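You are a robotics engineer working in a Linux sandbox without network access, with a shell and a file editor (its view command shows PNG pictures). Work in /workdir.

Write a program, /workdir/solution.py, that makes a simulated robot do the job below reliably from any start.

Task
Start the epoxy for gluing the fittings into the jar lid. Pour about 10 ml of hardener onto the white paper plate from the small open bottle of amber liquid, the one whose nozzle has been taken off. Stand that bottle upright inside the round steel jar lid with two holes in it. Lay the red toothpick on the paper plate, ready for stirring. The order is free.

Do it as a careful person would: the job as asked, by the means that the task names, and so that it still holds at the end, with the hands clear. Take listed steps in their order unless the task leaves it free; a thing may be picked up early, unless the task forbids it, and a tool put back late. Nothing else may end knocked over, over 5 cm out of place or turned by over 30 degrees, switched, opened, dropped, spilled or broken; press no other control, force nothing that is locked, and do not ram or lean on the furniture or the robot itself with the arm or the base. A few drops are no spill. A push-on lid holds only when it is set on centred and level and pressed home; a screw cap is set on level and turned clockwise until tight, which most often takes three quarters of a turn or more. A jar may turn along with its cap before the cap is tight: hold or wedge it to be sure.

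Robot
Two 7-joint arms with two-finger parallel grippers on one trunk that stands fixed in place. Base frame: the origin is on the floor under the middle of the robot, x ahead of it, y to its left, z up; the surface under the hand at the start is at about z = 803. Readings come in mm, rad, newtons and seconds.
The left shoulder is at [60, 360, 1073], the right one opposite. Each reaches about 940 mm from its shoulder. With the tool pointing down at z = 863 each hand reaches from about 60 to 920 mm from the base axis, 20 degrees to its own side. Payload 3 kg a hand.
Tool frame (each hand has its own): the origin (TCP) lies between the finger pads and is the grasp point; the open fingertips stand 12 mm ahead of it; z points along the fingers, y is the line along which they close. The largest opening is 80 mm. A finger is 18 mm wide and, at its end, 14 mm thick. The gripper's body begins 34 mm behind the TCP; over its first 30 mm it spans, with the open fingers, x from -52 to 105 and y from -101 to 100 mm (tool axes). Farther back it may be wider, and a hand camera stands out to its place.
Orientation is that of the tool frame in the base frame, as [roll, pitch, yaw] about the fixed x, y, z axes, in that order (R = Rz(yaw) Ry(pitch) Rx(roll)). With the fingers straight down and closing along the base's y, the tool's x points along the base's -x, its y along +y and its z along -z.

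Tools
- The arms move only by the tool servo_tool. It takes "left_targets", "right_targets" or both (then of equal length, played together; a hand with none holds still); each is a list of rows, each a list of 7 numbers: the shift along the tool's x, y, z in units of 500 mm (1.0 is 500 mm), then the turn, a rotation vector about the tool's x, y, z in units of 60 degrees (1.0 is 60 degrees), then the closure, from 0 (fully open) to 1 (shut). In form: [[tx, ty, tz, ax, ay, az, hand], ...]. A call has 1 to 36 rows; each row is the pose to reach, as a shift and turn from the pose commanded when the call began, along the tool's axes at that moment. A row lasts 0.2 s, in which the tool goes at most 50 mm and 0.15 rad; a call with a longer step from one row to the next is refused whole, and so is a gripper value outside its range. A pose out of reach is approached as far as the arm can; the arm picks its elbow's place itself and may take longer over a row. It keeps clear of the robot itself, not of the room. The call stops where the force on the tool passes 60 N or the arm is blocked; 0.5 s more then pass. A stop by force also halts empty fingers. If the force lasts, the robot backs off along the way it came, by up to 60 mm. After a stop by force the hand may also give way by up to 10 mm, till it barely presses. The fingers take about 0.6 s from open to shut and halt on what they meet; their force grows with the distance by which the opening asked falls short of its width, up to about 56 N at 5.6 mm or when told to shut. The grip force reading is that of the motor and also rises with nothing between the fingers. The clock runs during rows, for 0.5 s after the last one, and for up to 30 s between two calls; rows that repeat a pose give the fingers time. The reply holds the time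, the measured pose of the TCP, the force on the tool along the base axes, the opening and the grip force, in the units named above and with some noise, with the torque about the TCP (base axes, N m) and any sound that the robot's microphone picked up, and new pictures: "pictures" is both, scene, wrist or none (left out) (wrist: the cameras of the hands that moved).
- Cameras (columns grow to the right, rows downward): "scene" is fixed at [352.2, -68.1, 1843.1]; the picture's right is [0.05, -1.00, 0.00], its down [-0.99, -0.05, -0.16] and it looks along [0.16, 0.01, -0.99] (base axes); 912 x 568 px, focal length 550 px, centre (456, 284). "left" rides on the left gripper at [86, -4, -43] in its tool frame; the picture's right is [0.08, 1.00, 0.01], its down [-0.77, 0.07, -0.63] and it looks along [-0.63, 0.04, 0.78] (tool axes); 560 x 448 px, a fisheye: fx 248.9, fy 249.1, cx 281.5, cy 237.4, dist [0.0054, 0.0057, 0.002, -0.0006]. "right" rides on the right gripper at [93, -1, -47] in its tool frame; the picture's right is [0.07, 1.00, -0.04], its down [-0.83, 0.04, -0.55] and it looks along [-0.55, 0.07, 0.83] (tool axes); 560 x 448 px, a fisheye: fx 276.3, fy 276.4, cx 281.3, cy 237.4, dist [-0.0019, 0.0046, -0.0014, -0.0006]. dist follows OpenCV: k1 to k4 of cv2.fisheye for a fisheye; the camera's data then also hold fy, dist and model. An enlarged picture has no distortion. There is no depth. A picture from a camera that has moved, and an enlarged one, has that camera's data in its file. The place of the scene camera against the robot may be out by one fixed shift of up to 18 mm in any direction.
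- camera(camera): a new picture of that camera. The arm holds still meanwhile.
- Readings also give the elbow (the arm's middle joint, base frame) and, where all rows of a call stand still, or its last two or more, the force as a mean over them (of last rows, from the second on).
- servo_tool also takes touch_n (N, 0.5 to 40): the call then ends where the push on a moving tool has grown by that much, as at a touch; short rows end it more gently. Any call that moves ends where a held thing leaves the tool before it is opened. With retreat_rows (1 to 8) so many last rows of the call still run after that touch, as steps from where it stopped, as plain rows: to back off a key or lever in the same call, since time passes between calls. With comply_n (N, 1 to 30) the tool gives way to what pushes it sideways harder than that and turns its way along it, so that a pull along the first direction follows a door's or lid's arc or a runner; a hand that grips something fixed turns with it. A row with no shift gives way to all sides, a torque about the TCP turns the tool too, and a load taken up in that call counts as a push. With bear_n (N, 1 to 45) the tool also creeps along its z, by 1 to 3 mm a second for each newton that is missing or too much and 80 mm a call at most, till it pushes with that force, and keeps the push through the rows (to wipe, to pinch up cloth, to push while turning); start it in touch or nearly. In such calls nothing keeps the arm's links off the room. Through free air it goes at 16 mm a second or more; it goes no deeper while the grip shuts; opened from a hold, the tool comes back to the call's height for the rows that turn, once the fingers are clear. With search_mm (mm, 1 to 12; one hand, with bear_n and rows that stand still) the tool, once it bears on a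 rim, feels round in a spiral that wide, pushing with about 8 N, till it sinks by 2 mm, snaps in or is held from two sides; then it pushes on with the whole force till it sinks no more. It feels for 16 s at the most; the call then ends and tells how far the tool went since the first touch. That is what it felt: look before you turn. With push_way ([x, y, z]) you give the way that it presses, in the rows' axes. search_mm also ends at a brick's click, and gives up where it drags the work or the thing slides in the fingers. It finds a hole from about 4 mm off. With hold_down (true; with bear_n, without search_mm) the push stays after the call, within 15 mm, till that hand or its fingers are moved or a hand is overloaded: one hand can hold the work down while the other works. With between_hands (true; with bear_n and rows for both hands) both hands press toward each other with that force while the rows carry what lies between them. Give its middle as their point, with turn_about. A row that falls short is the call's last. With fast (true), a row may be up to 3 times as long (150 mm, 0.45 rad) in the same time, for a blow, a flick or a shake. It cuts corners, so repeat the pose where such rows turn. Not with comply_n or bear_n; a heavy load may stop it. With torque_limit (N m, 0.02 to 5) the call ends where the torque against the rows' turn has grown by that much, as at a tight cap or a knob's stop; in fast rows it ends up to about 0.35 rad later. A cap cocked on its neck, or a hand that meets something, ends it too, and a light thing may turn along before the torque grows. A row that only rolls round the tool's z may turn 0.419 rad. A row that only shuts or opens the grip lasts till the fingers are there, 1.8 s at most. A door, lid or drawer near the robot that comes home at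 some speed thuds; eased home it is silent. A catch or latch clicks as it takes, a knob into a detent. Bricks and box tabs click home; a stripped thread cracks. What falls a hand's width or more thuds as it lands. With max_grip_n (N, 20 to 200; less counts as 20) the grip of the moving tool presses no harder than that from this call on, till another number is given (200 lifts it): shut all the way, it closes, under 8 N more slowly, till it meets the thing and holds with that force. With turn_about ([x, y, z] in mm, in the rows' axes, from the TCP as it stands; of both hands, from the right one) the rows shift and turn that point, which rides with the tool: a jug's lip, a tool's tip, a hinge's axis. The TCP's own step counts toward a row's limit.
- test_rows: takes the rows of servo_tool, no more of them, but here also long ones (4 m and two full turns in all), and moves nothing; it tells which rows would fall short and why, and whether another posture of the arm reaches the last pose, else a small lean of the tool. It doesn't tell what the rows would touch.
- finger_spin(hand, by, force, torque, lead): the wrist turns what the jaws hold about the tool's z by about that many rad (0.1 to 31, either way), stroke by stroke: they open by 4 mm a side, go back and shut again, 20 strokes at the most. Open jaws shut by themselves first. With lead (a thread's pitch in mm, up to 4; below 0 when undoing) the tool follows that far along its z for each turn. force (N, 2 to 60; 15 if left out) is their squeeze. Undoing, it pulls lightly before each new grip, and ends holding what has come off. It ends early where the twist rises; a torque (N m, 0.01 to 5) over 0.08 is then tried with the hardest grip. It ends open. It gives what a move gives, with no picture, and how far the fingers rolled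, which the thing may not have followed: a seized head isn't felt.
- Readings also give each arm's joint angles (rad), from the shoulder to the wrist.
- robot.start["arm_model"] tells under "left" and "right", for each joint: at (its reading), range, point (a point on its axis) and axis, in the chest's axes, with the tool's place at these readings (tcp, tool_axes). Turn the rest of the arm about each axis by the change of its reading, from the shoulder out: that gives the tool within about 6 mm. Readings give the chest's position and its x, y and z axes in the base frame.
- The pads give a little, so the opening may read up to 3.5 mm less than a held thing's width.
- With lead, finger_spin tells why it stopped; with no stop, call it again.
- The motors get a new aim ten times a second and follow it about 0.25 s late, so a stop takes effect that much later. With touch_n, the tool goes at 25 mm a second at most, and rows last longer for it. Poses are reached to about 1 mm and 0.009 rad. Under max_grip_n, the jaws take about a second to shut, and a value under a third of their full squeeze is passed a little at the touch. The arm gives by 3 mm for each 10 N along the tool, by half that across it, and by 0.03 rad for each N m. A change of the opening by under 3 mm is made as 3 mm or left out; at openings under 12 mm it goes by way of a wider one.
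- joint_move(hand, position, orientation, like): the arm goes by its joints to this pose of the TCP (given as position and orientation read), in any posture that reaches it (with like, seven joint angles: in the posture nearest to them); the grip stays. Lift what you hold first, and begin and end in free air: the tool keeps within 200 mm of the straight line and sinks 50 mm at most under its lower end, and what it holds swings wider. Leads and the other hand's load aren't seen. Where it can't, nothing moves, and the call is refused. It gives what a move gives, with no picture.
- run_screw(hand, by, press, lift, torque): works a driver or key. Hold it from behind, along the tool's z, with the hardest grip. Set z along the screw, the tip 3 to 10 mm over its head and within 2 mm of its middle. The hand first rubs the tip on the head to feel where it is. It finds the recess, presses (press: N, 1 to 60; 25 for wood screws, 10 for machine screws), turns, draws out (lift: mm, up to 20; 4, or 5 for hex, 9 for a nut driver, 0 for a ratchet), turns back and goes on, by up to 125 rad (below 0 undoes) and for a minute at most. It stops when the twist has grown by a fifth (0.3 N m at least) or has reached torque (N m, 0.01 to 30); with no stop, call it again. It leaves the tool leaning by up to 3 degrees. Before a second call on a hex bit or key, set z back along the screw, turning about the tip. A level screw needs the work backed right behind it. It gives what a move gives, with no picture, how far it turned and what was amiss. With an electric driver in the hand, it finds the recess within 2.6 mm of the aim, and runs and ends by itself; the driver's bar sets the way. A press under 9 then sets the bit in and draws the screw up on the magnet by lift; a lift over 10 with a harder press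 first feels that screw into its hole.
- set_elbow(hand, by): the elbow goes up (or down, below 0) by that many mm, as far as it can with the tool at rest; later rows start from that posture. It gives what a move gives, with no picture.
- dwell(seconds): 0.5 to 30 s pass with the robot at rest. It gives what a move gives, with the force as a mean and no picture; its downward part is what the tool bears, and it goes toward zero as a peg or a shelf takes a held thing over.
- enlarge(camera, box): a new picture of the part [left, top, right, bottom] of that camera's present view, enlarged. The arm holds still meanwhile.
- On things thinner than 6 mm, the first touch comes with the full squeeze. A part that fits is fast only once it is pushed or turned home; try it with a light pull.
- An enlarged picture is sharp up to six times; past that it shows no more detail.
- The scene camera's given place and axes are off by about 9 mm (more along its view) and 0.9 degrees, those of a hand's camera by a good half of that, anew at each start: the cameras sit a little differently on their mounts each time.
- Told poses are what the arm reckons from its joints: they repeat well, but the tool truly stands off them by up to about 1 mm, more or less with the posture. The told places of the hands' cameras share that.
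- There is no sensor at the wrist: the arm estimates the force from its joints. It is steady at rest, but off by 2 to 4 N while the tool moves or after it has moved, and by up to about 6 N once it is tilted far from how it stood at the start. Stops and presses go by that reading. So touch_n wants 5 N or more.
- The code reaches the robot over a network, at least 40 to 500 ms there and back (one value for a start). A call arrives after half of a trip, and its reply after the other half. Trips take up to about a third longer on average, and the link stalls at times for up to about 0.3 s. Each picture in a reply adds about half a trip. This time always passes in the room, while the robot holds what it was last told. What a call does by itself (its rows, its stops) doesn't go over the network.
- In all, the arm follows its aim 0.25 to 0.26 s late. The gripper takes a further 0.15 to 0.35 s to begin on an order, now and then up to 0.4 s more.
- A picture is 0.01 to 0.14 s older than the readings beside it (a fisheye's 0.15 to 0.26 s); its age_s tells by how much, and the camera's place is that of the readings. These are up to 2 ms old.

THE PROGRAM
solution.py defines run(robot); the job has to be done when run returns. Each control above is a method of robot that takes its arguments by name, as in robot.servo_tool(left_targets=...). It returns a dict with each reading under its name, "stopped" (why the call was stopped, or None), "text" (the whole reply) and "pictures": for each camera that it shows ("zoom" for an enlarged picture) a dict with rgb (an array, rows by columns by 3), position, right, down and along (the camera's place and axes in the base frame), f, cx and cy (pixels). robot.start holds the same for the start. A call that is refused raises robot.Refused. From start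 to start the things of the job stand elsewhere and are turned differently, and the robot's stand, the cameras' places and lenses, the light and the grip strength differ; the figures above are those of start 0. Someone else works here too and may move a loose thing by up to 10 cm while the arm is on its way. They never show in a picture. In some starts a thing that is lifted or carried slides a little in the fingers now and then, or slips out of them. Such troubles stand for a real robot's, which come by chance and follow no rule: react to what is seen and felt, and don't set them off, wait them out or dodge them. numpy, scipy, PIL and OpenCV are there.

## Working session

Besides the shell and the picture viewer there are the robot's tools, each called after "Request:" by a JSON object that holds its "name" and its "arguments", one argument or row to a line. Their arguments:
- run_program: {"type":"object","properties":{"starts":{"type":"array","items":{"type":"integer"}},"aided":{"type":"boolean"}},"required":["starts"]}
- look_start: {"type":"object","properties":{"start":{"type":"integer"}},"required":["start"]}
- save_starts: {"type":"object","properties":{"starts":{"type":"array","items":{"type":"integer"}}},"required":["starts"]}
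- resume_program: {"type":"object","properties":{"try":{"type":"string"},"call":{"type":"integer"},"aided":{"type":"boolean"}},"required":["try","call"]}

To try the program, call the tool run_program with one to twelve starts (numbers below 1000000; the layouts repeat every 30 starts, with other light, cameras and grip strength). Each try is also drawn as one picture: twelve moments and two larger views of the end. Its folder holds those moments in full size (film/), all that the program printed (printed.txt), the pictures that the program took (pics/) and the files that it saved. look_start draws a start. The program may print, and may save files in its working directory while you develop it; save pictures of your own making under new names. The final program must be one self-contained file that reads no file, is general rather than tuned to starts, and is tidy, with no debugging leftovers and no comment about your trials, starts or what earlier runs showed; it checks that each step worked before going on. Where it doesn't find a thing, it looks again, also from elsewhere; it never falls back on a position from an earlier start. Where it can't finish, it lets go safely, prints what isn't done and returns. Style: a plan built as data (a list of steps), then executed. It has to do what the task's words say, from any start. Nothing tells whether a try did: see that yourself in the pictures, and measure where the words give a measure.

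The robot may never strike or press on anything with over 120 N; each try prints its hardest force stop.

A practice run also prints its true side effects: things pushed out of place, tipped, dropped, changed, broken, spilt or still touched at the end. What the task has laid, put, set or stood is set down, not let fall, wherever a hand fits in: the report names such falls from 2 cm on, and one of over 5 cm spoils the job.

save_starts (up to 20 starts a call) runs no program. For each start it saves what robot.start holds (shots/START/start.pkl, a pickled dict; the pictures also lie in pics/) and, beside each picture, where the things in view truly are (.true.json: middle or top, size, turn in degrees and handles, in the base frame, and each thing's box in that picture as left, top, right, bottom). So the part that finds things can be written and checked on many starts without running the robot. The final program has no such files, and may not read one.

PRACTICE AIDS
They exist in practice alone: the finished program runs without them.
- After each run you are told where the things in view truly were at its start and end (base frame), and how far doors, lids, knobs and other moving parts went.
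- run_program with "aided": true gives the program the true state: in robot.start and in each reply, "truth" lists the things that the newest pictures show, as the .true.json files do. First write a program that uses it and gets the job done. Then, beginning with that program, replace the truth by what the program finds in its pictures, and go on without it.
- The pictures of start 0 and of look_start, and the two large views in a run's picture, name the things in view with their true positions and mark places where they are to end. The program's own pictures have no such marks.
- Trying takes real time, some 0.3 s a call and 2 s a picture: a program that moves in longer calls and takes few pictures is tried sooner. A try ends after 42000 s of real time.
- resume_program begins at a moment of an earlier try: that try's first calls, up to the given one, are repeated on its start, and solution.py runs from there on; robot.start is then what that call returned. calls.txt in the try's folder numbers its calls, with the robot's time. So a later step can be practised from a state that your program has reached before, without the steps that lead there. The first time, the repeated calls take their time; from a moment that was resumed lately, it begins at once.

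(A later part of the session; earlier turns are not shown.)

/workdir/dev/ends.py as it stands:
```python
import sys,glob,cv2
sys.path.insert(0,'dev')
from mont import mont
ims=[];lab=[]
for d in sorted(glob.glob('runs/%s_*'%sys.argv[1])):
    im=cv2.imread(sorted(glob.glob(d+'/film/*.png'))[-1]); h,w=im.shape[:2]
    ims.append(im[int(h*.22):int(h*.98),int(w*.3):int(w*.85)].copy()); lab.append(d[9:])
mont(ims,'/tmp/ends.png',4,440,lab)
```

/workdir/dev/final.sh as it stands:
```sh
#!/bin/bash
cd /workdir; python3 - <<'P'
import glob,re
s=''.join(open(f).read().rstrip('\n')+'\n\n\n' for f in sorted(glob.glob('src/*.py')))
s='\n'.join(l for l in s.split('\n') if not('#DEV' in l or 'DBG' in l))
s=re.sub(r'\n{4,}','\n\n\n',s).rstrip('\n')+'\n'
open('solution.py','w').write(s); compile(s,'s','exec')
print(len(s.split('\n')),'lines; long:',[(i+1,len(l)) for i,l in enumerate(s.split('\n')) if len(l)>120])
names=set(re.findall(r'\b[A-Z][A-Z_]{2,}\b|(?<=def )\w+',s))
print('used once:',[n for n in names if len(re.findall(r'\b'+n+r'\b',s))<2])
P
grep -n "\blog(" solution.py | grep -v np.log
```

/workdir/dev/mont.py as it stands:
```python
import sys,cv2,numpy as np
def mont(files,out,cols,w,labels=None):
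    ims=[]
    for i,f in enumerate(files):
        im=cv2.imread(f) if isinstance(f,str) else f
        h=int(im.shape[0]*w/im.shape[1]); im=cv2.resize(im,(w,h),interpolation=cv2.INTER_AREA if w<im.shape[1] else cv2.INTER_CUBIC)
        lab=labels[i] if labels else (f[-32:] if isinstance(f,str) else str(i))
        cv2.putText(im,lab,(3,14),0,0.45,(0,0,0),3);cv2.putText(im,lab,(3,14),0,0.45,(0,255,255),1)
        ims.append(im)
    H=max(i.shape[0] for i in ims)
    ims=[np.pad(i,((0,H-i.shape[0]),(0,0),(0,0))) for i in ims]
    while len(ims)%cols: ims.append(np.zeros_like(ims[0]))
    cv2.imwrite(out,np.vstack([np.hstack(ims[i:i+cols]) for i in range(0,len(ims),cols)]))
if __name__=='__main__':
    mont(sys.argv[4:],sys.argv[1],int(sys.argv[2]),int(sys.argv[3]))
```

Request:
{"name": "run_program", "arguments": {
  "starts": [102,103],
  "aided": true
}}

```text
start 102: the program crashed; ended at 35 s after 9 calls; force stops 0; side effects: hardener is still touched; picture: runs/030_start102/film.png
truly, at the start (base frame, mm): epoxy hardener bottle middle [427.0, 433.0, 853.0], turned 146.0 degrees; paper plate middle [494.0, -74.0, 805.0], turned -70.0 degrees; steel jar lid middle [733.0, 93.0, 810.0], turned 131.0 degrees; red toothpick middle [572.0, 189.0, 796.0], turned 111.0 degrees; hardener nozzle middle [520.0, 384.0, 816.0], turned -86.0 degrees; hardener tip cap middle [522.0, 361.0, 807.0], turned -86.0 degrees; green toothpick middle [631.0, 450.0, 796.0], turned -49.0 degrees; blue toothpick middle [690.0, 475.0, 796.0], turned -71.0 degrees; brass ball valve middle [749.0, 372.0, 803.0], turned -86.0 degrees
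truly, at the end (base frame, mm): epoxy hardener bottle middle [426.0, 433.0, 853.0], turned 147.0 degrees; paper plate middle [494.0, -74.0, 805.0], turned -70.0 degrees; steel jar lid middle [733.0, 93.0, 810.0], turned 131.0 degrees; red toothpick middle [572.0, 189.0, 796.0], turned 111.0 degrees; hardener nozzle middle [520.0, 384.0, 816.0], turned -86.0 degrees; hardener tip cap middle [522.0, 361.0, 807.0], turned -86.0 degrees; green toothpick middle [631.0, 450.0, 796.0], turned -49.0 degrees; blue toothpick middle [690.0, 475.0, 796.0], turned -71.0 degrees; hand brush middle [700.0, -613.0, 813.0], turned -136.0 degrees; brass ball valve middle [749.0, 372.0, 803.0], turned -86.0 degrees; red valve lever middle [762.0, 360.0, 808.0], turned to 24.0 degrees (shut 90.0, open 0.0)
truly, parts that move: red valve lever turns from 90 (shut) to 0 (open) degrees: 24 at the start, 24 to 24 on the way, 24 at the end
Traceback (most recent call last):
  File "solution.py", line 1162, in run
    def run(robot): _run(_Spy(robot))
                    ~~~~^^^^^^^^^^^^^
  File "solution.py", line 1172, in _run
    a(job,*k)
    ~^^^^^^^^
  File "solution.py", line 1153, in g
    try: r=f(job,*a,**k)
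           ~^^^^^^^^^^^^
  File "solution.py", line 860, in take_bottle
    self.check_hold(self.arms.look_from(hand, grasp.shifted(up=CARRY_HEIGHT), step=12)[0])
                    ~~~~~~~~~~~~~~~~~~~^^^^^^^^^^^^^^^^^^^^^^^^^^^^^^^^^^^^^^^^^^^^^^^
  File "solution.py", line 615, in look_from
    return self.views(self.move(hand, *poses, poses[-1], poses[-1], pictures="wrist", **options))
                      ~~~~~~~~~^^^^^^^^^^^^^^^^^^^^^^^^^^^^^^^^^^^^^^^^^^^^^^^^^^^^^^^^^^^^^^^^^
  File "solution.py", line 611, in move
    return self.move_all({hand: poses}, **options)
           ~~~~~~~~~~~~~^^^^^^^^^^^^^^^^^^^^^^^^^^
  File "solution.py", line 599, in move_all
    reply = self.servo({hand: self.rows(hand, part) for hand, part in parts.items()},
  File "solution.py", line 589, in servo
    raise Failed(f"the {thing} left the fingers")
<run_path>.Failed: the bottle left the fingers

start 103: the program ran to its end; ended at 154 s after 69 calls; force stops 0; side effects: hardener tipped; spilled 50 ml or g; hardener is still touched; something was spilt; picture: runs/030_start103/film.png
truly, at the start (base frame, mm): 
truly, at the end (base frame, mm): 
truly, parts that move: red valve lever turns from 90 (shut) to 0 (open) degrees: 24 at the start, 24 to 24 on the way, 24 at the end
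said 10.05
spread 11.02
```

```bash
cd /workdir && bash dev/final.sh && cp solution.py dev/final_v2.py && grep -nE "truth|pickle|open\(|DEV|DBG" solution.py; python3 -m pyflakes solution.py; sed -n 60,470p solution.py
```

```text
1110 lines; long: []
used once: ['BORDER_REPLICATE', 'MORPH_OPEN', 'INTER_LINEAR', 'TM_CCOEFF_NORMED', 'TCP', 'MORPH_BLACKHAT']
    xy = np.asarray(xy, float)
    return np.concatenate([xy, np.broadcast_to(z, xy.shape[:-1])[..., None]], -1)


def blur(image, sigma):
    return cv2.GaussianBlur(image.astype(np.float32), (0, 0), sigma)


def fits_bottle(opening):
    return abs(opening - 2 * BOTTLE_RADIUS + 2) < 6


# ---------------------------------------------------------------- pictures

class Grid:
    """A level raster of places: rows run along the base's x, columns along its y."""

    def __init__(self, middle, half, step):
        self.middle, self.half, self.step = np.asarray(middle[:2], float), half, step
        self.corner = self.middle - half
        self.shape = tuple((2 * np.broadcast_to(half, 2) / step).astype(int) + 1)
        self.places = self.place(np.moveaxis(np.indices(self.shape), 0, -1))

    def place(self, index):
        return self.corner + self.step * np.asarray(index, float)

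    def read(self, image, places):
        return ndimage.map_coordinates(image, np.moveaxis(places - self.corner, -1, 0) / self.step, order=1)

    def peak(self, score):
        index = np.unravel_index(np.argmax(score), score.shape)
        return self.place(index), float(score[index])


class View:
    """A picture with its camera's geometry. `error` is that camera's mounting error: a shift and a turn."""

    def __init__(self, camera, picture, error=np.zeros(6), hand=None):
        self.camera, self.picture, self.hand = camera, picture, hand
        self.rgb = np.asarray(picture["rgb"], np.float32)
        self.focal = np.array([picture["f"], picture.get("fy", picture["f"])], float)
        self.centre = np.array([picture["cx"], picture["cy"]], float)
        self.dist = picture["dist"] if picture.get("model") == "fisheye" else None
        self.told_origin = np.array(picture["position"], float)
        self.told_axes = np.column_stack([picture[name] for name in ("right", "down", "along")])
        self.correct(error)

    def correct(self, error):
        self.origin = self.told_origin + self.told_axes @ error[:3]
        self.axes = self.told_axes @ Rotation.from_rotvec(error[3:], degrees=True).as_matrix()

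    def project(self, points):
        local = (points - self.origin) @ self.axes
        if self.dist is None:
            scale = 1 / np.maximum(local[..., 2], 1e-3)
        else:
            radius = length(local[..., :2]) + 1e-9
            angle = np.minimum(np.arctan2(radius, local[..., 2]), 1.5)
            scale = angle * np.polyval([*self.dist[::-1], 1], angle ** 2) / radius
        return self.centre + self.focal * local[..., :2] * scale[..., None]

    def shows(self, points):
        """Which points lie inside the picture and aren't behind the camera's own gripper or the bottle in it."""
        pixels = self.project(points)
        size = np.array(self.rgb.shape[1::-1])
        seen = np.all((pixels >= 1) & (pixels <= size - 2), -1)
        if self.dist is not None:
            seen &= length(pixels - self.centre) < size[0] / 2
        if self.hand is not None:
            tcp, axes, opening = self.hand
            eye, rays = (self.origin - tcp) @ axes, (points - self.origin) @ axes
            for face in (-11, 0, 11, 24):
                hit = eye + rays * ((face - eye[0]) / np.minimum(rays[..., :1], -1e-6))
                across, ahead = np.abs(hit[..., 1]) - opening / 2, hit[..., 2]
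                hidden = ahead < -30 if face > 11 else (ahead < 16) & (across > -5) & (across < 26 - 0.5 * ahead)
                if face == 0 and fits_bottle(opening):
                    hidden |= (ahead < 34) & (across < 5)
                seen &= ~hidden
        return seen

    def sample(self, points, image=None):
        """Colours, or the values of a derived image, at a two-dimensional array of points."""
        pixels = self.project(points).astype(np.float32)
        return cv2.remap(self.rgb if image is None else image, pixels[..., 0], pixels[..., 1],
                         cv2.INTER_LINEAR, borderMode=cv2.BORDER_REPLICATE)

    def from_above(self, grid, z):
        """The picture laid on the level plane at z, and where that is valid."""
        points = at_height(grid.places, z)
        return self.sample(points), self.shows(points)

    def on_plane(self, local_rays, z):
        rays = local_rays @ self.axes.T
        return self.origin[:2] + rays[:, :2] * (z - self.origin[2]) / rays[:, 2:]

    def pixel_size(self, points):
        """About how many mm of the bench one pixel covers at these points."""
        rays = points - self.origin
        return length(rays) ** 1.5 / np.sqrt(np.abs(rays[..., 2]) + 1) / self.focal[0]


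def match_grain(views, z, reach):
    """Pairs of rays from two views to the same patch of wood grain."""
    grid, half = Grid(WORK_MIDDLE, WORK_HALF, 2.0), 14
    span = int(reach / grid.step)
    grains, usable = [], []
    for view in views:
        rgb, seen = view.from_above(grid, z)
        light = np.log(rgb[..., :2].sum(-1) + 30)
        grains.append(np.clip(blur(light, 0.8) - blur(light, 5), -0.15, 0.15))
        wood = (rgb[..., 2] < 0.9 * rgb[..., :2].mean(-1)) & (rgb[..., 0] > 45)
        seen &= wood & (view.pixel_size(at_height(grid.places, z)) < 3.2)
        usable.append(ndimage.uniform_filter(seen.astype(float), 2 * half + 7) > 0.97)
    edge = half + span
    spots = [(i, j) for i in range(edge, grid.shape[0] - edge, half) for j in range(edge, grid.shape[1] - edge, half)]
    matches = []
    for a, b in combinations(range(len(views)), 2):
        pairs = []
        for i, j in spots:
            if not (usable[a][i, j] and usable[b][i, j]):
                continue
            fit = cv2.matchTemplate(grains[b][i - edge:i + edge + 1, j - edge:j + edge + 1],
                                    grains[a][i - half:i + half + 1, j - half:j + half + 1], cv2.TM_CCOEFF_NORMED)
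            u, v = np.unravel_index(np.argmax(fit), fit.shape)
            if fit[u, v] > 0.7 and 0 < u < 2 * span and 0 < v < 2 * span:
                fine = [(line[0] - line[2]) / (2 * (line[0] - 2 * line[1] + line[2]) - 1e-9)
                        for line in (fit[u - 1:u + 2, v], fit[u, v - 1:v + 2])]
                pairs.append([(i, j), (i + u - span + fine[0], j + v - span + fine[1])])
        if pairs:
            points = at_height(grid.place(pairs), z)
            matches.append([(views[k], (points[:, n] - views[k].origin) @ views[k].axes) for n, k in enumerate((a, b))])
    return matches


def calibrate(views):
    """The bench's height and each camera's mounting error that make the views agree, or None if they don't."""
    cameras = sorted({view.camera for view in views})
    spread = np.ravel([[4, 4, 8, 0.5, 0.5, 0.5] if name in HANDS else [15, 15, 20, 1, 1, 1] for name in cameras])

    def apply(guess):
        errors = dict(zip(cameras, guess[1:].reshape(-1, 6)))
        for view in views:
            view.correct(errors[view.camera])
        return errors

    def misfit(guess, matches):
        apply(guess)
        gaps = [a.on_plane(rays_a, guess[0]) - b.on_plane(rays_b, guess[0]) for (a, rays_a), (b, rays_b) in matches]
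        return np.concatenate([np.concatenate(gaps).ravel(), 0.5 * guess[1:] / spread])

    guess = np.concatenate([[ROUGH_BENCH_Z], np.zeros(len(spread))])
    apply(guess)
    for reach, loss in ((40, "soft_l1"), (8, "cauchy")):
        matches = match_grain(views, guess[0], reach)
        if sum(len(rays) for (_, rays), _ in matches) < 100:
            return None
        fit = least_squares(misfit, guess, args=(matches,), loss=loss, x_scale=np.concatenate([[5], spread]))
        guess, errors = fit.x, apply(fit.x)
    return (float(guess[0]), errors) if np.median(np.abs(fit.fun)) < 1.0 else None


# ---------------------------------------------------------------- finding things

def greyness(rgb):
    """Near 1 on white, grey and steel, about half that on wood and amber."""
    return np.minimum((rgb[..., 2] + 12) / (rgb[..., :2].mean(-1) + 12), 1.05)


def redness(rgb):
    return np.log((rgb[..., 0] + 12) / (rgb[..., 1] + 12))


def whiteness(rgb):
    """Higher on white paper than on wood or on anything darker."""
    return greyness(rgb) + 0.25 * np.log(rgb.mean(-1) + 30)


def pooled(scores, weights, doubt=0.3):
    """The weighted mean over views, lowered where little is seen."""
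    weights = np.array(weights, float)
    return (np.array(scores) * weights).sum(0) / (weights.sum(0) + doubt)


def fit_ring(views, shade, middle, radius, z, reach):
    """Middle and radius of the level ring inside which `shade` is higher, and the share of it that is seen."""
    spokes = direction(np.arange(0, 360, 3))
    offsets = np.arange(-reach - 4, reach + 4, 0.5)
    edges, spoke_of = [], []
    for view in views:
        points = at_height(middle + spokes[:, None] * (radius + offsets)[:, None], z)
        fall = -ndimage.gaussian_filter1d(shade(view.sample(points)), 2.5, axis=1, order=1)[:, 8:-8]
        good = np.flatnonzero(view.shows(points).all(1) & (fall.max(1) > 0.012))
        edges.append(points[good, fall[good].argmax(1) + 8, :2])
        spoke_of.append(good)
    edges, spoke_of = np.concatenate(edges), np.concatenate(spoke_of)
    if len(edges) < 20:
        return middle, radius, 0.0
    fit = least_squares(lambda ring: np.append(length(edges - ring[:2]) - ring[2], 0.5 * (ring[2] - radius)),
                        [*middle, radius], loss="cauchy", f_scale=1.5)
    return fit.x[:2], fit.x[2], len(set(spoke_of[np.abs(fit.fun[:-1]) < 2])) / len(spokes)


def find_rings(views, shade, grid, radius, z):
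    """Middles of the round things whose rim has about this radius and height, the clearest first."""
    wide = Grid(grid.middle, grid.half + radius + 12, 3.0)
    offsets = Grid((0, 0), 3 * round(radius * 0.37), 3.0).places
    ring = np.exp(-0.5 * ((length(offsets) - radius) / 2.5) ** 2)
    inward = -offsets / (length(offsets)[..., None] + 1e-6) * ring[..., None]
    scores, weights = [], []
    for view in views:
        rgb, seen = view.from_above(wide, z)
        seen = ndimage.binary_erosion(seen, iterations=2)
        slope = np.stack(np.gradient(blur(shade(rgb), 1.3)), -1)
        slope *= (seen / (length(slope) + 0.02))[..., None]
        share = cv2.filter2D(seen.astype(np.float32), -1, ring / ring.sum(), borderType=cv2.BORDER_CONSTANT)
        votes = sum(cv2.filter2D(slope[..., k], -1, inward[..., k], borderType=cv2.BORDER_CONSTANT) for k in (0, 1))
        scores.append(votes / ring.sum() / (share + 0.01))
        weights.append(share)
    score = pooled(scores, weights)
    score[np.any(np.abs(wide.places - grid.middle) > grid.half, -1)] = 0
    found = []
    for _ in range(4):
        rough, strength = wide.peak(score)
        score[length(wide.places - rough) < radius / 2] = 0
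        middle, size, _ = fit_ring(views, shade, rough, radius, z, 10)
        middle, size, share = fit_ring(views, shade, middle, size, z, 4)
        if strength > 0.2 and share > 0.3 and abs(size / radius - 1) < 0.08:
            found.append(middle)
    return found


def find_plate(views, grid, bench):
    for middle in find_rings(views, whiteness, grid, PLATE_RADIUS, bench + PLATE_HEIGHT):
        return middle
    return None


def find_holes(views, middle, bench):
    """The two places near this one where the wood shows through steel, if they are as far apart as the lid's holes."""
    grid = Grid(middle, 65, 1.0)
    dips, weights = [], []
    for view in views:
        rgb, seen = view.from_above(grid, bench + 1)
        dips.append(cv2.morphologyEx(blur(greyness(rgb), 2), cv2.MORPH_BLACKHAT, np.ones((21, 21))))
        weights.append(seen / view.pixel_size(at_height(middle, bench)) ** 2)
    dip, radius = blur(pooled(dips, weights, doubt=0.02), 1.5), length(grid.places - middle)
    hole, first = grid.peak(dip * (radius < 30))
    other, second = grid.peak(dip * (radius < 52) * (np.abs(length(grid.places - hole) - HOLE_GAP) < 4))
    return (hole, other) if min(first, second) > 0.09 else ()


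def find_lid(views, grid, bench):
    """Middle of the steel lid, which is known by its holes or by the bottle that stands over them."""
    def rim_share(middle):
        return fit_ring(views, greyness, middle, LID_RADIUS, bench + LID_HEIGHT, 3)[2]

    for rough in find_rings(views, greyness, grid, LID_RADIUS, bench + LID_HEIGHT):
        if find_bottle(views, Grid(rough, 30, 2.0), bench) is not None:
            return rough
        holes = find_holes(views, rough, bench)
        if holes:
            return max((a + (b - a) * HOLE_OFFSET / HOLE_GAP for a, b in (holes, holes[::-1])), key=rim_share)
    return None


def round_bottle(view, middles, floor, angles, radius, height):
    """Points round upright bottles at these middles; angle 0 faces the camera."""
    toward = view.origin[:2] - middles
    facing = np.degrees(np.arctan2(toward[..., 1], toward[..., 0]))
    return [at_height(middles + radius * direction(facing + angle), floor + height) for angle in angles]


def side_view_weight(view, points):
    """How well a view shows the upright sides of things at these points."""
    rays = view.origin - points
    slant = np.clip(length(rays[..., :2]) / length(rays) / 0.35 - 0.5, 0, 1)
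    return view.shows(points) * slant * (view.pixel_size(points) < 3.5)


def bottle_signs(view, grid, floor):
    """Signs of the hardener at each place: dull liquid over a brown band, not a red one, over a pale label."""
    grey, red = greyness(view.rgb), redness(view.rgb)

    def values(image, height):
        sides = round_bottle(view, grid.places, floor, (-55, -20, 20, 55), BOTTLE_RADIUS, height)
        return np.array([view.sample(points, image) for points in sides])

    band, browner = values(grey, 49), values(red, 49) - values(red, 37)
    signs = [values(grey, height) - band for height in (20, 37, 60)] + [1.5 * browner, 0.5 - browner]
    return np.clip(signs, -0.3, 0.2).mean(1) / 0.2


def band_sharpness(view, grid, floor):
    """How well the two edges of the brown band fit a bottle at each place."""
    brown = redness(view.rgb) - greyness(view.rgb)
    total = np.zeros(grid.shape)
    for height, sign in ((56.5, -1), (52.5, 1), (45, 1), (41, -1)):
        for points in round_bottle(view, grid.places, floor, range(-80, 81, 10), BOTTLE_RADIUS, height):
            total += sign * view.sample(points, brown)
    return total


def label_match(view, middle, floor):
    """How well greyness, light and lack of red each follow the label's stripes up a bottle at this place."""
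    heights = np.arange(6.0, 64)
    pattern = np.interp(heights, list(LABEL_PALENESS), list(LABEL_PALENESS.values()))
    pattern = (pattern - pattern.mean()) / pattern.std()
    middles = np.tile(middle, (len(heights), 1))
    rgb = view.sample(np.array(round_bottle(view, middles, floor, range(-70, 71, 10), BOTTLE_RADIUS, heights)))
    strips = np.reshape([greyness(rgb), np.log(rgb.mean(-1) + 15) / 2, -2 * redness(rgb)], (3, 5, 3, -1)).mean(2)
    return ((strips * pattern).mean(-1) / np.hypot(strips.std(-1), 0.02)).mean(1)


def find_bottle(views, grid, bench):
    """Middle of the upright hardener bottle."""
    weights = [side_view_weight(view, at_height(grid.places, bench + 50))[None] for view in views]
    score = pooled([bottle_signs(view, grid, bench) for view in views], weights, 0.1).min(0)
    best, best_strength = None, 0.15
    for _ in range(6):
        rough, signs = grid.peak(score)
        if signs < 0.25:
            break
        score[length(grid.places - rough) < 30] = 0
        near = Grid(rough, 8, 0.5)
        seeing = [view for view in views if view.shows(at_height(rough, bench + 50))]
        middle, _ = near.peak(blur(sum(band_sharpness(view, near, bench) for view in seeing), 2))
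        strength = signs * pooled([label_match(view, middle, bench) for view in views],
                                  [[side_view_weight(view, at_height(middle, bench + 50))] for view in views]).min()
        if strength > best_strength:
            best, best_strength = middle, strength
    return best


def red_lines(views, grid, z):
    """How much redder each place is than its close surroundings, leaving out the edges of broad red things."""
    lines, weights = [], []
    for view in views:
        rgb, seen = view.from_above(grid, z)
        red = blur(redness(rgb), 0.7)
        ground = cv2.morphologyEx(blur(red, 1), cv2.MORPH_OPEN, np.ones((11, 11)))
        lines.append(red - cv2.dilate(ground, np.ones((13, 13))))
        weights.append(seen / np.maximum(view.pixel_size(at_height(grid.places, z)), 0.5) ** 3)
    return pooled(lines, weights, doubt=0.02)


def find_toothpick(views, grid, floor):
    """Middle and direction of the thin red line of a toothpick's length, as x, y and an angle."""
    grid = Grid(grid.middle, grid.half + 40, 1.0)
    red = red_lines(views, grid, floor + 1)
    along, across = np.meshgrid(np.arange(-55.0, 56), np.arange(-9.0, 10), indexing="ij")
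    labels, _ = ndimage.label(ndimage.binary_dilation(red > 0.06, iterations=2))
    best, best_strength = None, 0.07
    for index, box in enumerate(ndimage.find_objects(labels), 1):
        part = (labels[box] == index) * red[box]
        if not 40 < np.hypot(*part.shape) < 110:
            continue
        body = grid.places[box][part > 0.5 * np.percentile(part[part > 0.06], 90)]
        angle = bearing(np.linalg.svd(body - body.mean(0), full_matrices=False)[2][0])
        ends = np.percentile((body - body.mean(0)) @ direction(angle), (0.5, 99.5))
        middle = body.mean(0) + ends.mean() * direction(angle)
        strip = grid.read(red, middle + along[..., None] * direction(angle) + across[..., None] * direction(angle + 90))
        line = np.percentile(strip[np.abs(along[:, 0]) < 27, 8:11].max(1), 30)
        strength = line - np.percentile(np.abs(strip[(np.abs(across) > 4) | (np.abs(along) > 41)]), 90)
        if strength > best_strength and 0.7 < np.ptp(ends) / TOOTHPICK_LENGTH < 1.15:
            best, best_strength = np.append(middle, angle), strength
    return best


def free_room(views, grid, bench):
    """For each place, how far the bare wood of the bench reaches all round it."""
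    woods, weights = [], []
    for view in views:
        rgb, seen = view.from_above(grid, bench)
        grey, red = greyness(rgb), redness(rgb)
        woods.append((np.abs(grey - np.percentile(grey[seen], 25)) < 0.15)
                     & (np.abs(red - np.percentile(red[seen], 70)) < 0.12))
        weights.append(seen)
    return grid.step * ndimage.distance_transform_edt(np.pad(pooled(woods, weights, 0.01) > 0.6, 1))[1:-1, 1:-1]


def mouth_redness(view, middle, floor):
    """How much redder than the bottle's wall the view down its mouth is, where no lamp is mirrored in it."""
    radii = np.array([2, 4, 6, 8, MOUTH_RADIUS + 1])[:, None, None]
    red = redness(view.sample(at_height(middle + radii * direction(np.arange(0, 360, 15)), floor + BOTTLE_HEIGHT)))
    return np.percentile(red[:-1], 85) - np.median(red[-1])


def bottle_sag(view):
    """How far the upright bottle has slid down in the fingers, by the size of the pale rim of its mouth."""
    tcp = view.hand[0]
    middles, spokes = Grid(tcp, 8, 0.5).places.reshape(-1, 1, 2), direction(np.arange(0, 360, 12))
    pale = blur(np.log(view.rgb[..., 2] + 15), 0.8)

    def rim_sharpness(sag):
        z = tcp[2] + BOTTLE_HEIGHT - GRIP_HEIGHT - sag
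        inner, rim, outer = (view.sample(at_height(middles + (MOUTH_RADIUS + offset) * spokes, z), pale)
                             for offset in (-1.9, -0.5, 0.9))
        return np.clip(rim - np.maximum(inner, outer), -0.05, 0.08).mean(1).max()

    return max(range(-4, 46, 2), key=rim_sharpness)


def pinched_redness(view):
    """How clearly a red line sticks out from the shut fingertips toward the camera."""
    tcp, axes, _ = view.hand
    patch = at_height(Grid((18, 0), np.array([6, 7]), 0.5).places, FINGERTIP - 1)
    red = blur(redness(view.sample(tcp + patch @ axes.T)), 1)
    return np.percentile(red.max(1) - np.median(red, 1), 70)
def find_puddle(view, plate, bench):
python3.13: No module named pyflakes
```

```bash
cd /workdir && sed -n 470,690p solution.py
```

```text
def find_puddle(view, plate, bench):
    """Middle and radius of the round patch of amber liquid on the plate, without the stream that runs into it."""
    grid = Grid(plate, 100, 0.7)
    rgb, seen = view.from_above(grid, bench + PLATE_FLOOR + 0.5)
    seen &= length(grid.places - plate) < 100
    grey = blur(greyness(rgb), 1)
    paper = np.percentile(grey[seen], 70) if seen.any() else 0
    wet = ndimage.binary_fill_holes(ndimage.binary_closing(seen & (grey < 0.89 * paper), iterations=4))
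    middle, radius = grid.peak(grid.step * ndimage.distance_transform_edt(wet))
    if radius < 4:
        return plate, 0.0
    edge = grid.places[wet & ~ndimage.binary_erosion(wet) & (length(grid.places - middle) < 1.5 * radius)]
    fit = least_squares(lambda disc: length(edge - disc[:2]) - disc[2], [*middle, radius], loss="cauchy", f_scale=0.7,
                        bounds=([-np.inf, -np.inf, 0], [np.inf, np.inf, 1.5 * radius]))
    return fit.x[:2], fit.x[2]


def paper_surrounds(view, spot, bench):
    points = at_height(spot + 48 * direction(np.arange(0, 360, 5))[None], bench + PLATE_FLOOR)
    grey = greyness(view.sample(points))[view.shows(points)]
    return grey.size > 0 and np.percentile(grey, 25) > 0.85 * np.percentile(grey, 95)


# ---------------------------------------------------------------- moving

@dataclass(frozen=True, eq=False)
class Pose:
    """A place of the TCP with the jaws level; the fingers point along `heading`, lowered by `pitch`."""
    position: np.ndarray
    heading: float
    pitch: float

    @property
    def axes(self):
        ahead = at_height(direction(self.heading), 0.0)
        cos, sin = direction(self.pitch)
        x, z = ahead * sin + UP * cos, ahead * cos - UP * sin
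        return np.column_stack([x, np.cross(z, x), z])

    def shifted(self, up=0.0, back=0.0):
        return self.moved(at_height(-back * direction(self.heading), up))

    def moved(self, shift):
        return replace(self, position=self.position + shift)

    def at_level(self, z):
        return self.shifted(up=z - self.position[2])

    def toward(self, other, share):
        return Pose(self.position + share * (other.position - self.position),
                    self.heading + share * (other.heading - self.heading),
                    self.pitch + share * (other.pitch - self.pitch))


def stepped(start, poses, step, turn):
    """The way through the poses in steps of at most this shift and turn."""
    way = []
    for goal in poses:
        count = int(np.ceil(max(length(goal.position - start.position) / step,
                                np.hypot(goal.heading - start.heading, goal.pitch - start.pitch) / turn, 1)))
        way += [start.toward(goal, (i + 1) / count) for i in range(count)]
        start = goal
    return way


class Arms:
    """The robot's controls in terms of poses in the base frame."""
    MOST_ROWS, ROW_SECONDS = 36, 0.2

    def __init__(self, robot):
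        self.robot = robot
        self.readings = dict(robot.start)
        self.headings = {hand: -SIDE[hand] * 120.0 for hand in HANDS}
        self.openings = dict.fromkeys(HANDS, OPEN)
        self.holding = dict.fromkeys(HANDS)
        self.camera_errors = {}

    def frame(self, hand):
        return (np.array(self.readings[f"{hand}_position"], float),
                Rotation.from_euler("xyz", self.readings[f"{hand}_orientation"]).as_matrix())

    def pose(self, hand):
        position, axes = self.frame(hand)
        heading = (bearing(axes[:, 1]) + 270 - self.headings[hand]) % 360 - 180 + self.headings[hand]
        return Pose(position, heading, bearing([axes[2, 0], -axes[2, 2]]))

    def width(self, hand):
        return self.readings[f"{hand}_gripper_width"]

    def has_lost(self, hand):
        felt = "left the tool" in (self.readings["stopped"] or "")
        if self.holding[hand] != "bottle":
            return felt
        squeezing = self.readings[f"{hand}_grasp_force"] > 5 and self.width(hand) > MOUTH_RADIUS
        return (felt or not fits_bottle(self.width(hand))) and not squeezing

    def views(self, reply):
        return [View(camera, picture, self.camera_errors.get(camera, np.zeros(6)),
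                     (*self.frame(camera), self.width(camera)) if camera in HANDS else None)
                for camera, picture in reply["pictures"].items()]

    def rows(self, hand, poses, start=None):
        position, axes = self.frame(hand) if start is None else (start.position, start.axes)
        return [[*((pose.position - position) @ axes / 500).tolist(),
                 *(Rotation.from_matrix(axes.T @ pose.axes).as_rotvec(degrees=True) / 60).tolist(),
                 1 - self.openings[hand] / OPEN] for pose in poses]

    def servo(self, rows, **options):
        reply = self.robot.servo_tool(**{f"{hand}_targets": rows[hand] for hand in rows}, **options)
        self.readings.update(reply)
        for hand in rows:
            if self.holding[hand] and self.has_lost(hand):
                thing, self.holding[hand] = self.holding[hand], None
                raise Failed(f"the {thing} left the fingers")
        return reply

    def move_all(self, routes, step=35.0, turn=7.5, **options):
        """Take each hand through its poses, the hands together."""
        ways = {hand: stepped(self.pose(hand), poses, step, turn) for hand, poses in routes.items()}
        count = max(map(len, ways.values()))
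        for first in range(0, count, self.MOST_ROWS):
            parts = {hand: [way[min(i, len(way) - 1)] for i in range(first, min(first + self.MOST_ROWS, count))]
                     for hand, way in ways.items()}
            reply = self.servo({hand: self.rows(hand, part) for hand, part in parts.items()},
                               **(options if first + self.MOST_ROWS >= count else {}))
            self.headings.update({hand: part[len(part) // 2].heading for hand, part in parts.items()})
            if reply["stopped"]:
                raise Failed(f"the move was stopped: {reply['stopped']}")
            for hand, part in parts.items():
                position, axes = self.frame(hand)
                if length(position - part[-1].position) > 6 or np.abs(axes - part[-1].axes).max() > 0.06:
                    raise Failed(f"the {hand} hand fell short of its aim")
        return reply

    def move(self, hand, *poses, **options):
        return self.move_all({hand: poses}, **options)

    def look_from(self, hand, *poses, **options):
        """Go through the poses, come to rest and take the hand's picture."""
        return self.views(self.move(hand, *poses, poses[-1], poses[-1], pictures="wrist", **options))

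    def nudge(self, hand, start, goal):
        """Change the hand's pose by the small difference between two poses and take its picture."""
        reply = self.servo({hand: self.rows(hand, [goal], start)}, pictures="wrist")
        if reply["stopped"]:
            raise Failed(f"the move was stopped: {reply['stopped']}")
        return self.views(reply)

    def reaches(self, hand, *poses):
        rows = self.rows(hand, stepped(self.pose(hand), poses, 150, 30))
        try:
            return "fall short" not in self.robot.test_rows(**{f"{hand}_targets": rows})["text"]
        except self.robot.Refused:
            return False

    def grip(self, hand, opening):
        self.openings[hand] = opening
        self.servo({hand: [[0.0] * 6 + [1 - opening / OPEN]] * 3}, max_grip_n=GRIP_NEWTONS)
        return self.width(hand)

    def release(self, hand, opening=OPEN):
        self.holding[hand] = None
        self.grip(hand, opening)

    def touch_down(self, hand, z):
        """Sink slowly until the hand or its load bears on something. A touch above z counts only if it repeats."""
        last_touch = np.inf
        for _ in range(5):
            start = self.pose(hand)
            way = stepped(start, [start.at_level(z - 14)], 1.2, 1)[:self.MOST_ROWS]
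            if self.servo({hand: self.rows(hand, way)}, touch_n=6)["stopped"]:
                level = self.pose(hand).position[2]
                if level < z + 3 or abs(level - last_touch) < 2:
                    return level
                last_touch = level
        raise Failed("nothing was felt under the hand")


# ---------------------------------------------------------------- postures

SURVEY = [
    {"left": Pose(np.array([560.0, 260, 1090]), -100, 52), "right": Pose(np.array([540.0, -360, 1090]), 100, 52)},
    {"left": Pose(np.array([640.0, 130, 1060]), -165, 55), "right": Pose(np.array([660.0, -200, 1060]), 165, 55)},
    {"left": Pose(np.array([520.0, 440, 1050]), -80, 25), "right": Pose(np.array([520.0, -500, 1050]), 80, 25)},
]
SURVEY_SHIFTS = [(0, 0, 0), (-50, 110, -30), (-50, -90, -30)]
ASIDE = {hand: Pose(np.array([480.0, 560 * side, 1100]), -90 * side, 55) for hand, side in SIDE.items()}


def from_shoulder(hand, place):
    return np.asarray(place)[..., :2] - (60, 360 * SIDE[hand])


def stretch(hand, place):
    return length(from_shoulder(hand, place))


def inward(hand, place, turn):
    """The heading that is turned from the line from the shoulder to a place toward the other arm's side."""
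    return bearing(from_shoulder(hand, place)) - SIDE[hand] * turn


def drawn_in(hand, pose, reach=RAISED_REACH):
    """The pose, brought toward the shoulder if it is out of this reach."""
    arm = from_shoulder(hand, pose.position)
    return pose.moved(at_height(arm * min(reach / length(arm) - 1, 0), 0.0))


def side_heading(hand, place):
    """The heading that keeps the wrist well inside its limits when the hand holds the bottle upright at a place."""
    return inward(hand, place, np.interp(stretch(hand, place), (350, 500, 875), (125, 100, 27)))


def bottle_pose(hand, place, floor):
    """The grip on the upright bottle."""
    return Pose(at_height(place, floor + GRIP_HEIGHT), side_heading(hand, place), GRIP_PITCH)


def pinch_pose(hand, toothpick, floor):
    """Fingers straight down, their tips on the floor at either side of the toothpick."""
    turn = (SIDE[hand] * (bearing(from_shoulder(hand, toothpick)) - toothpick[2]) - 85) % 180 + 85
```

Request:
{"name": "run_program", "arguments": {
  "starts": [150,151,152,153,154,155,156,157,158,159]
}}

```text
start 150: the program ran to its end; ended at 144 s after 50 calls; force stops 0; side effects: none; picture: runs/031_start150/film.png
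truly, at the start (base frame, mm): epoxy hardener bottle middle [529.0, 290.0, 861.0], turned 158.0 degrees; paper plate middle [774.0, -16.0, 813.0], turned 72.0 degrees; steel jar lid middle [430.0, -241.0, 818.0], turned 31.0 degrees; red toothpick middle [559.0, 40.0, 804.0], turned -155.0 degrees; hardener nozzle middle [604.0, 290.0, 824.0], turned -96.0 degrees; hardener tip cap middle [602.0, 269.0, 814.0], turned -96.0 degrees; blue shop towel middle [748.0, -338.0, 815.0], its own corners [[693.0, -273.0, 806.0], [688.0, -283.0, 811.0], [671.0, -292.0, 813.0], [693.0, -273.0, 821.0]], 29% lying open; wooden mixing stick middle [784.0, -239.0, 804.0], turned -6.0 degrees; wooden mixing stick middle [806.0, -207.0, 804.0], turned -3.0 degrees
truly, at the end (base frame, mm): 
truly, parts that move: red valve lever turns from 90 (shut) to 0 (open) degrees: 24 at the start, 24 to 24 on the way, 24 at the end
Done, with about 9.9 ml of hardener on the plate.

start 151: the program ran to its end; ended at 191 s after 68 calls; force stops 0; side effects: none; picture: runs/031_start151/film.png
truly, at the start (base frame, mm): epoxy hardener bottle middle [453.0, 290.0, 848.0], turned 122.0 degrees; paper plate middle [795.0, -20.0, 800.0], turned -75.0 degrees; steel jar lid middle [460.0, -373.0, 805.0], turned 4.0 degrees; red toothpick middle [832.0, 331.0, 791.0], turned 68.0 degrees; hardener nozzle middle [589.0, 302.0, 811.0], turned -91.0 degrees; hardener tip cap middle [589.0, 281.0, 802.0], turned -91.0 degrees; blue shop towel middle [787.0, -312.0, 802.0], its own corners [[726.0, -251.0, 793.0], [722.0, -262.0, 799.0], [707.0, -273.0, 800.0], [727.0, -251.0, 808.0]], 29% lying open; wooden mixing stick middle [818.0, -202.0, 791.0], turned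 0.0 degrees; wooden mixing stick middle [833.0, -176.0, 791.0], turned 2.0 degrees; resin tip cap middle [975.0, -8.0, 930.0], turned -78.0 degrees; resin nozzle middle [975.0, -8.0, 916.0], turned -78.0 degrees; green toothpick middle [686.0, 448.0, 791.0], turned -70.0 degrees
truly, at the end (base frame, mm): 
truly, parts that move: red valve lever turns from 90 (shut) to 0 (open) degrees: 24 at the start, 24 to 24 on the way, 24 at the end
Done, with about 11.0 ml of hardener on the plate.

start 152: the program ran to its end; ended at 145 s after 60 calls; force stops 0; side effects: none; picture: runs/031_start152/film.png
truly, at the start (base frame, mm): 
truly, at the end (base frame, mm): 
truly, parts that move: red valve lever turns from 90 (shut) to 0 (open) degrees: 24 at the start, 24 to 24 on the way, 24 at the end
Done, with about 10.3 ml of hardener on the plate.

start 153: the program ran to its end; ended at 148 s after 53 calls; force stops 0; side effects: none; picture: runs/031_start153/film.png
truly, at the start (base frame, mm): 
truly, at the end (base frame, mm): 
truly, parts that move: red valve lever turns from 90 (shut) to 0 (open) degrees: 24 at the start, 24 to 24 on the way, 24 at the end
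Done, with about 10.1 ml of hardener on the plate.

start 154: the program ran to its end; ended at 129 s after 61 calls; force stops 0; side effects: none; picture: runs/031_start154/film.png
truly, at the start (base frame, mm): 
truly, at the end (base frame, mm): 
truly, parts that move: red valve lever turns from 90 (shut) to 0 (open) degrees: 24 at the start, 24 to 24 on the way, 24 at the end
Done, with about 9.4 ml of hardener on the plate.

start 155: the program ran to its end; ended at 132 s after 65 calls; force stops 0; side effects: none; picture: runs/031_start155/film.png
truly, at the start (base frame, mm): epoxy hardener bottle middle [559.0, 35.0, 852.0], turned 30.0 degrees; paper plate middle [779.0, -86.0, 804.0], turned -80.0 degrees; steel jar lid middle [433.0, -384.0, 809.0], turned -177.0 degrees; red toothpick middle [607.0, -42.0, 795.0], turned 13.0 degrees; hardener tip cap middle [616.0, 237.0, 806.0], turned -95.0 degrees; hardener nozzle middle [618.0, 258.0, 815.0], turned -95.0 degrees; green toothpick middle [765.0, 277.0, 795.0], turned -118.0 degrees; red valve lever middle [852.0, 193.0, 807.0], turned to 24.0 degrees (shut 90.0, open 0.0); brass ball valve middle [841.0, 208.0, 803.0], turned -95.0 degrees; blue toothpick middle [785.0, 283.0, 795.0], turned -134.0 degrees; resin tip cap middle [954.0, -26.0, 934.0], turned -97.0 degrees; resin nozzle middle [954.0, -26.0, 920.0], turned -97.0 degrees; epoxy resin bottle middle [954.0, -26.0, 852.0], turned -97.0 degrees
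truly, at the end (base frame, mm): 
truly, parts that move: red valve lever turns from 90 (shut) to 0 (open) degrees: 24 at the start, 24 to 24 on the way, 24 at the end
Done, with about 9.7 ml of hardener on the plate.

start 156: the program ran to its end; ended at 150 s after 57 calls; force stops 0; side effects: none; picture: runs/031_start156/film.png
truly, at the start (base frame, mm): 
truly, at the end (base frame, mm): 
truly, parts that move: red valve lever turns from 90 (shut) to 0 (open) degrees: 24 at the start, 24 to 24 on the way, 24 at the end
Done, with about 9.7 ml of hardener on the plate.

start 157: the program ran to its end; ended at 135 s after 53 calls; force stops 0; side effects: none; picture: runs/031_start157/film.png
truly, at the start (base frame, mm): epoxy hardener bottle middle [460.0, 142.0, 859.0], turned -2.0 degrees; paper plate middle [687.0, 133.0, 811.0], turned -172.0 degrees; steel jar lid middle [452.0, -225.0, 816.0], turned -64.0 degrees; red toothpick middle [437.0, 90.0, 802.0], turned 123.0 degrees; blue shop towel middle [739.0, -252.0, 812.0], its own corners [[676.0, -194.0, 804.0], [673.0, -205.0, 809.0], [657.0, -216.0, 810.0], [677.0, -194.0, 819.0]], 29% lying open; hardener tip cap middle [520.0, 333.0, 812.0], turned -89.0 degrees; hardener nozzle middle [520.0, 355.0, 822.0], turned -89.0 degrees; wooden mixing stick middle [733.0, -129.0, 802.0], turned -20.0 degrees; wooden mixing stick middle [811.0, -111.0, 802.0], turned -5.0 degrees; steel solvent dish middle [891.0, -239.0, 817.0], turned -56.0 degrees; brass ball valve middle [748.0, 331.0, 809.0], turned -89.0 degrees; red valve lever middle [760.0, 318.0, 814.0], turned to 24.0 degrees (shut 90.0, open 0.0); resin tip cap middle [932.0, 28.0, 940.0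], turned -54.0 degrees
truly, at the end (base frame, mm): epoxy hardener bottle middle [452.0, -228.0, 861.0], turned 19.0 degrees; paper plate middle [687.0, 133.0, 811.0], turned -172.0 degrees; steel jar lid middle [452.0, -225.0, 816.0], turned -64.0 degrees; red toothpick middle [682.0, 83.0, 803.0], turned 135.0 degrees; hardener nozzle middle [520.0, 355.0, 822.0], turned -89.0 degrees; hardener tip cap middle [520.0, 333.0, 812.0], turned -89.0 degrees; green toothpick middle [694.0, 453.0, 802.0], turned -103.0 degrees; hand brush middle [686.0, -644.0, 819.0], turned -131.0 degrees; brass ball valve middle [748.0, 331.0, 809.0], turned -89.0 degrees; red valve lever middle [760.0, 318.0, 814.0], turned to 24.0 degrees (shut 90.0, open 0.0); sandpaper scrap middle [590.0, 734.0, 802.0], its own corners [[548.0, 731.0, 801.0], [584.0, 693.0, 806.0], [631.0, 738.0, 803.0], [596.0, 776.0, 803.0]], 100% lying open; blue shop towel middle [739.0, -252.0, 812.0], its own corners [[676.0, -194.0, 804.0], [673.0, -205.0, 809.0], [657.0, -216.0, 810.0], [677.0, -194.0, 819.0]], 29% lying open; air hose coupler middle [855.0, 366.0, 812.0], turned -33.0 degrees
truly, parts that move: red valve lever turns from 90 (shut) to 0 (open) degrees: 24 at the start, 24 to 24 on the way, 24 at the end
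Done, with about 10.4 ml of hardener on the plate.

start 158: the program ran to its end; ended at 184 s after 63 calls; force stops 0; side effects: none; picture: runs/031_start158/film.png
truly, at the start (base frame, mm): epoxy hardener bottle middle [567.0, 176.0, 861.0], turned 170.0 degrees; paper plate middle [601.0, -297.0, 813.0], turned -86.0 degrees; steel jar lid middle [794.0, 83.0, 818.0], turned -83.0 degrees; red toothpick middle [476.0, 130.0, 804.0], turned -116.0 degrees; hardener tip cap middle [569.0, 317.0, 814.0], turned -84.0 degrees; hardener nozzle middle [567.0, 338.0, 824.0], turned -84.0 degrees; blue toothpick middle [691.0, 358.0, 804.0], turned -87.0 degrees
truly, at the end (base frame, mm): 
truly, parts that move: red valve lever turns from 90 (shut) to 0 (open) degrees: 24 at the start, 24 to 24 on the way, 24 at the end
Done, with about 9.8 ml of hardener on the plate.

start 159: the program ran to its end; ended at 203 s after 81 calls; force stops 0; side effects: none; picture: runs/031_start159/film.png
truly, at the start (base frame, mm): 
truly, at the end (base frame, mm): 
truly, parts that move: red valve lever turns from 90 (shut) to 0 (open) degrees: 24 at the start, 24 to 24 on the way, 24 at the end
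take_bottle failed: the bottle left the fingers
Done, with about 9.6 ml of hardener on the plate.
```

```bash
cd /workdir && python3 dev/ends.py 031 2>&1 | tail -12; cp /tmp/ends.png /tmp/ends_a.png; python3 dev/ends3.py 031 2>&1 | tail -12; python3 dev/ends2.py 031 2>&1 | tail -12
```

```text
start150 film dia 63.9 wrist survey dia 63 63 63 63 | said 9.9
start151 film dia 70.7 wrist survey dia 70 70 70 70 | said 11.0
start152 film dia 66.3 wrist survey dia 65 64 65 65 | said 10.3
start153 film dia 63.0 wrist survey dia 62 63 63 64 | said 10.1
start154 film dia 64.5 wrist survey dia 63 63 63 62 | said 9.4
start155 film dia 64.9 wrist survey dia 63 64 64 64 | said 9.7
start156 film dia 66.3 wrist survey dia 65 65 65 66 | said 9.7
start157 film dia 64.1 wrist survey dia 63 63 64 64 | said 10.4
start158 film dia 60.3 wrist survey dia 51 60 59 60 | said 9.8
start159 film dia 64.7 wrist survey dia 64 64 64 64 | said 9.6
start150 scene puddle 11.0 ml 9.9
start151 scene puddle 13.0 ml 11.0
start152 scene puddle 11.9 ml 10.3
start153 scene puddle 10.4 ml 10.1
start154 scene puddle 10.2 ml 9.4
start155 scene puddle 11.3 ml 9.7
start156 scene puddle 9.6 ml 9.7
start157 scene puddle 10.3 ml 10.4
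start158 scene puddle 9.5 ml 9.8
start159 scene puddle 7.5 ml 9.6
```

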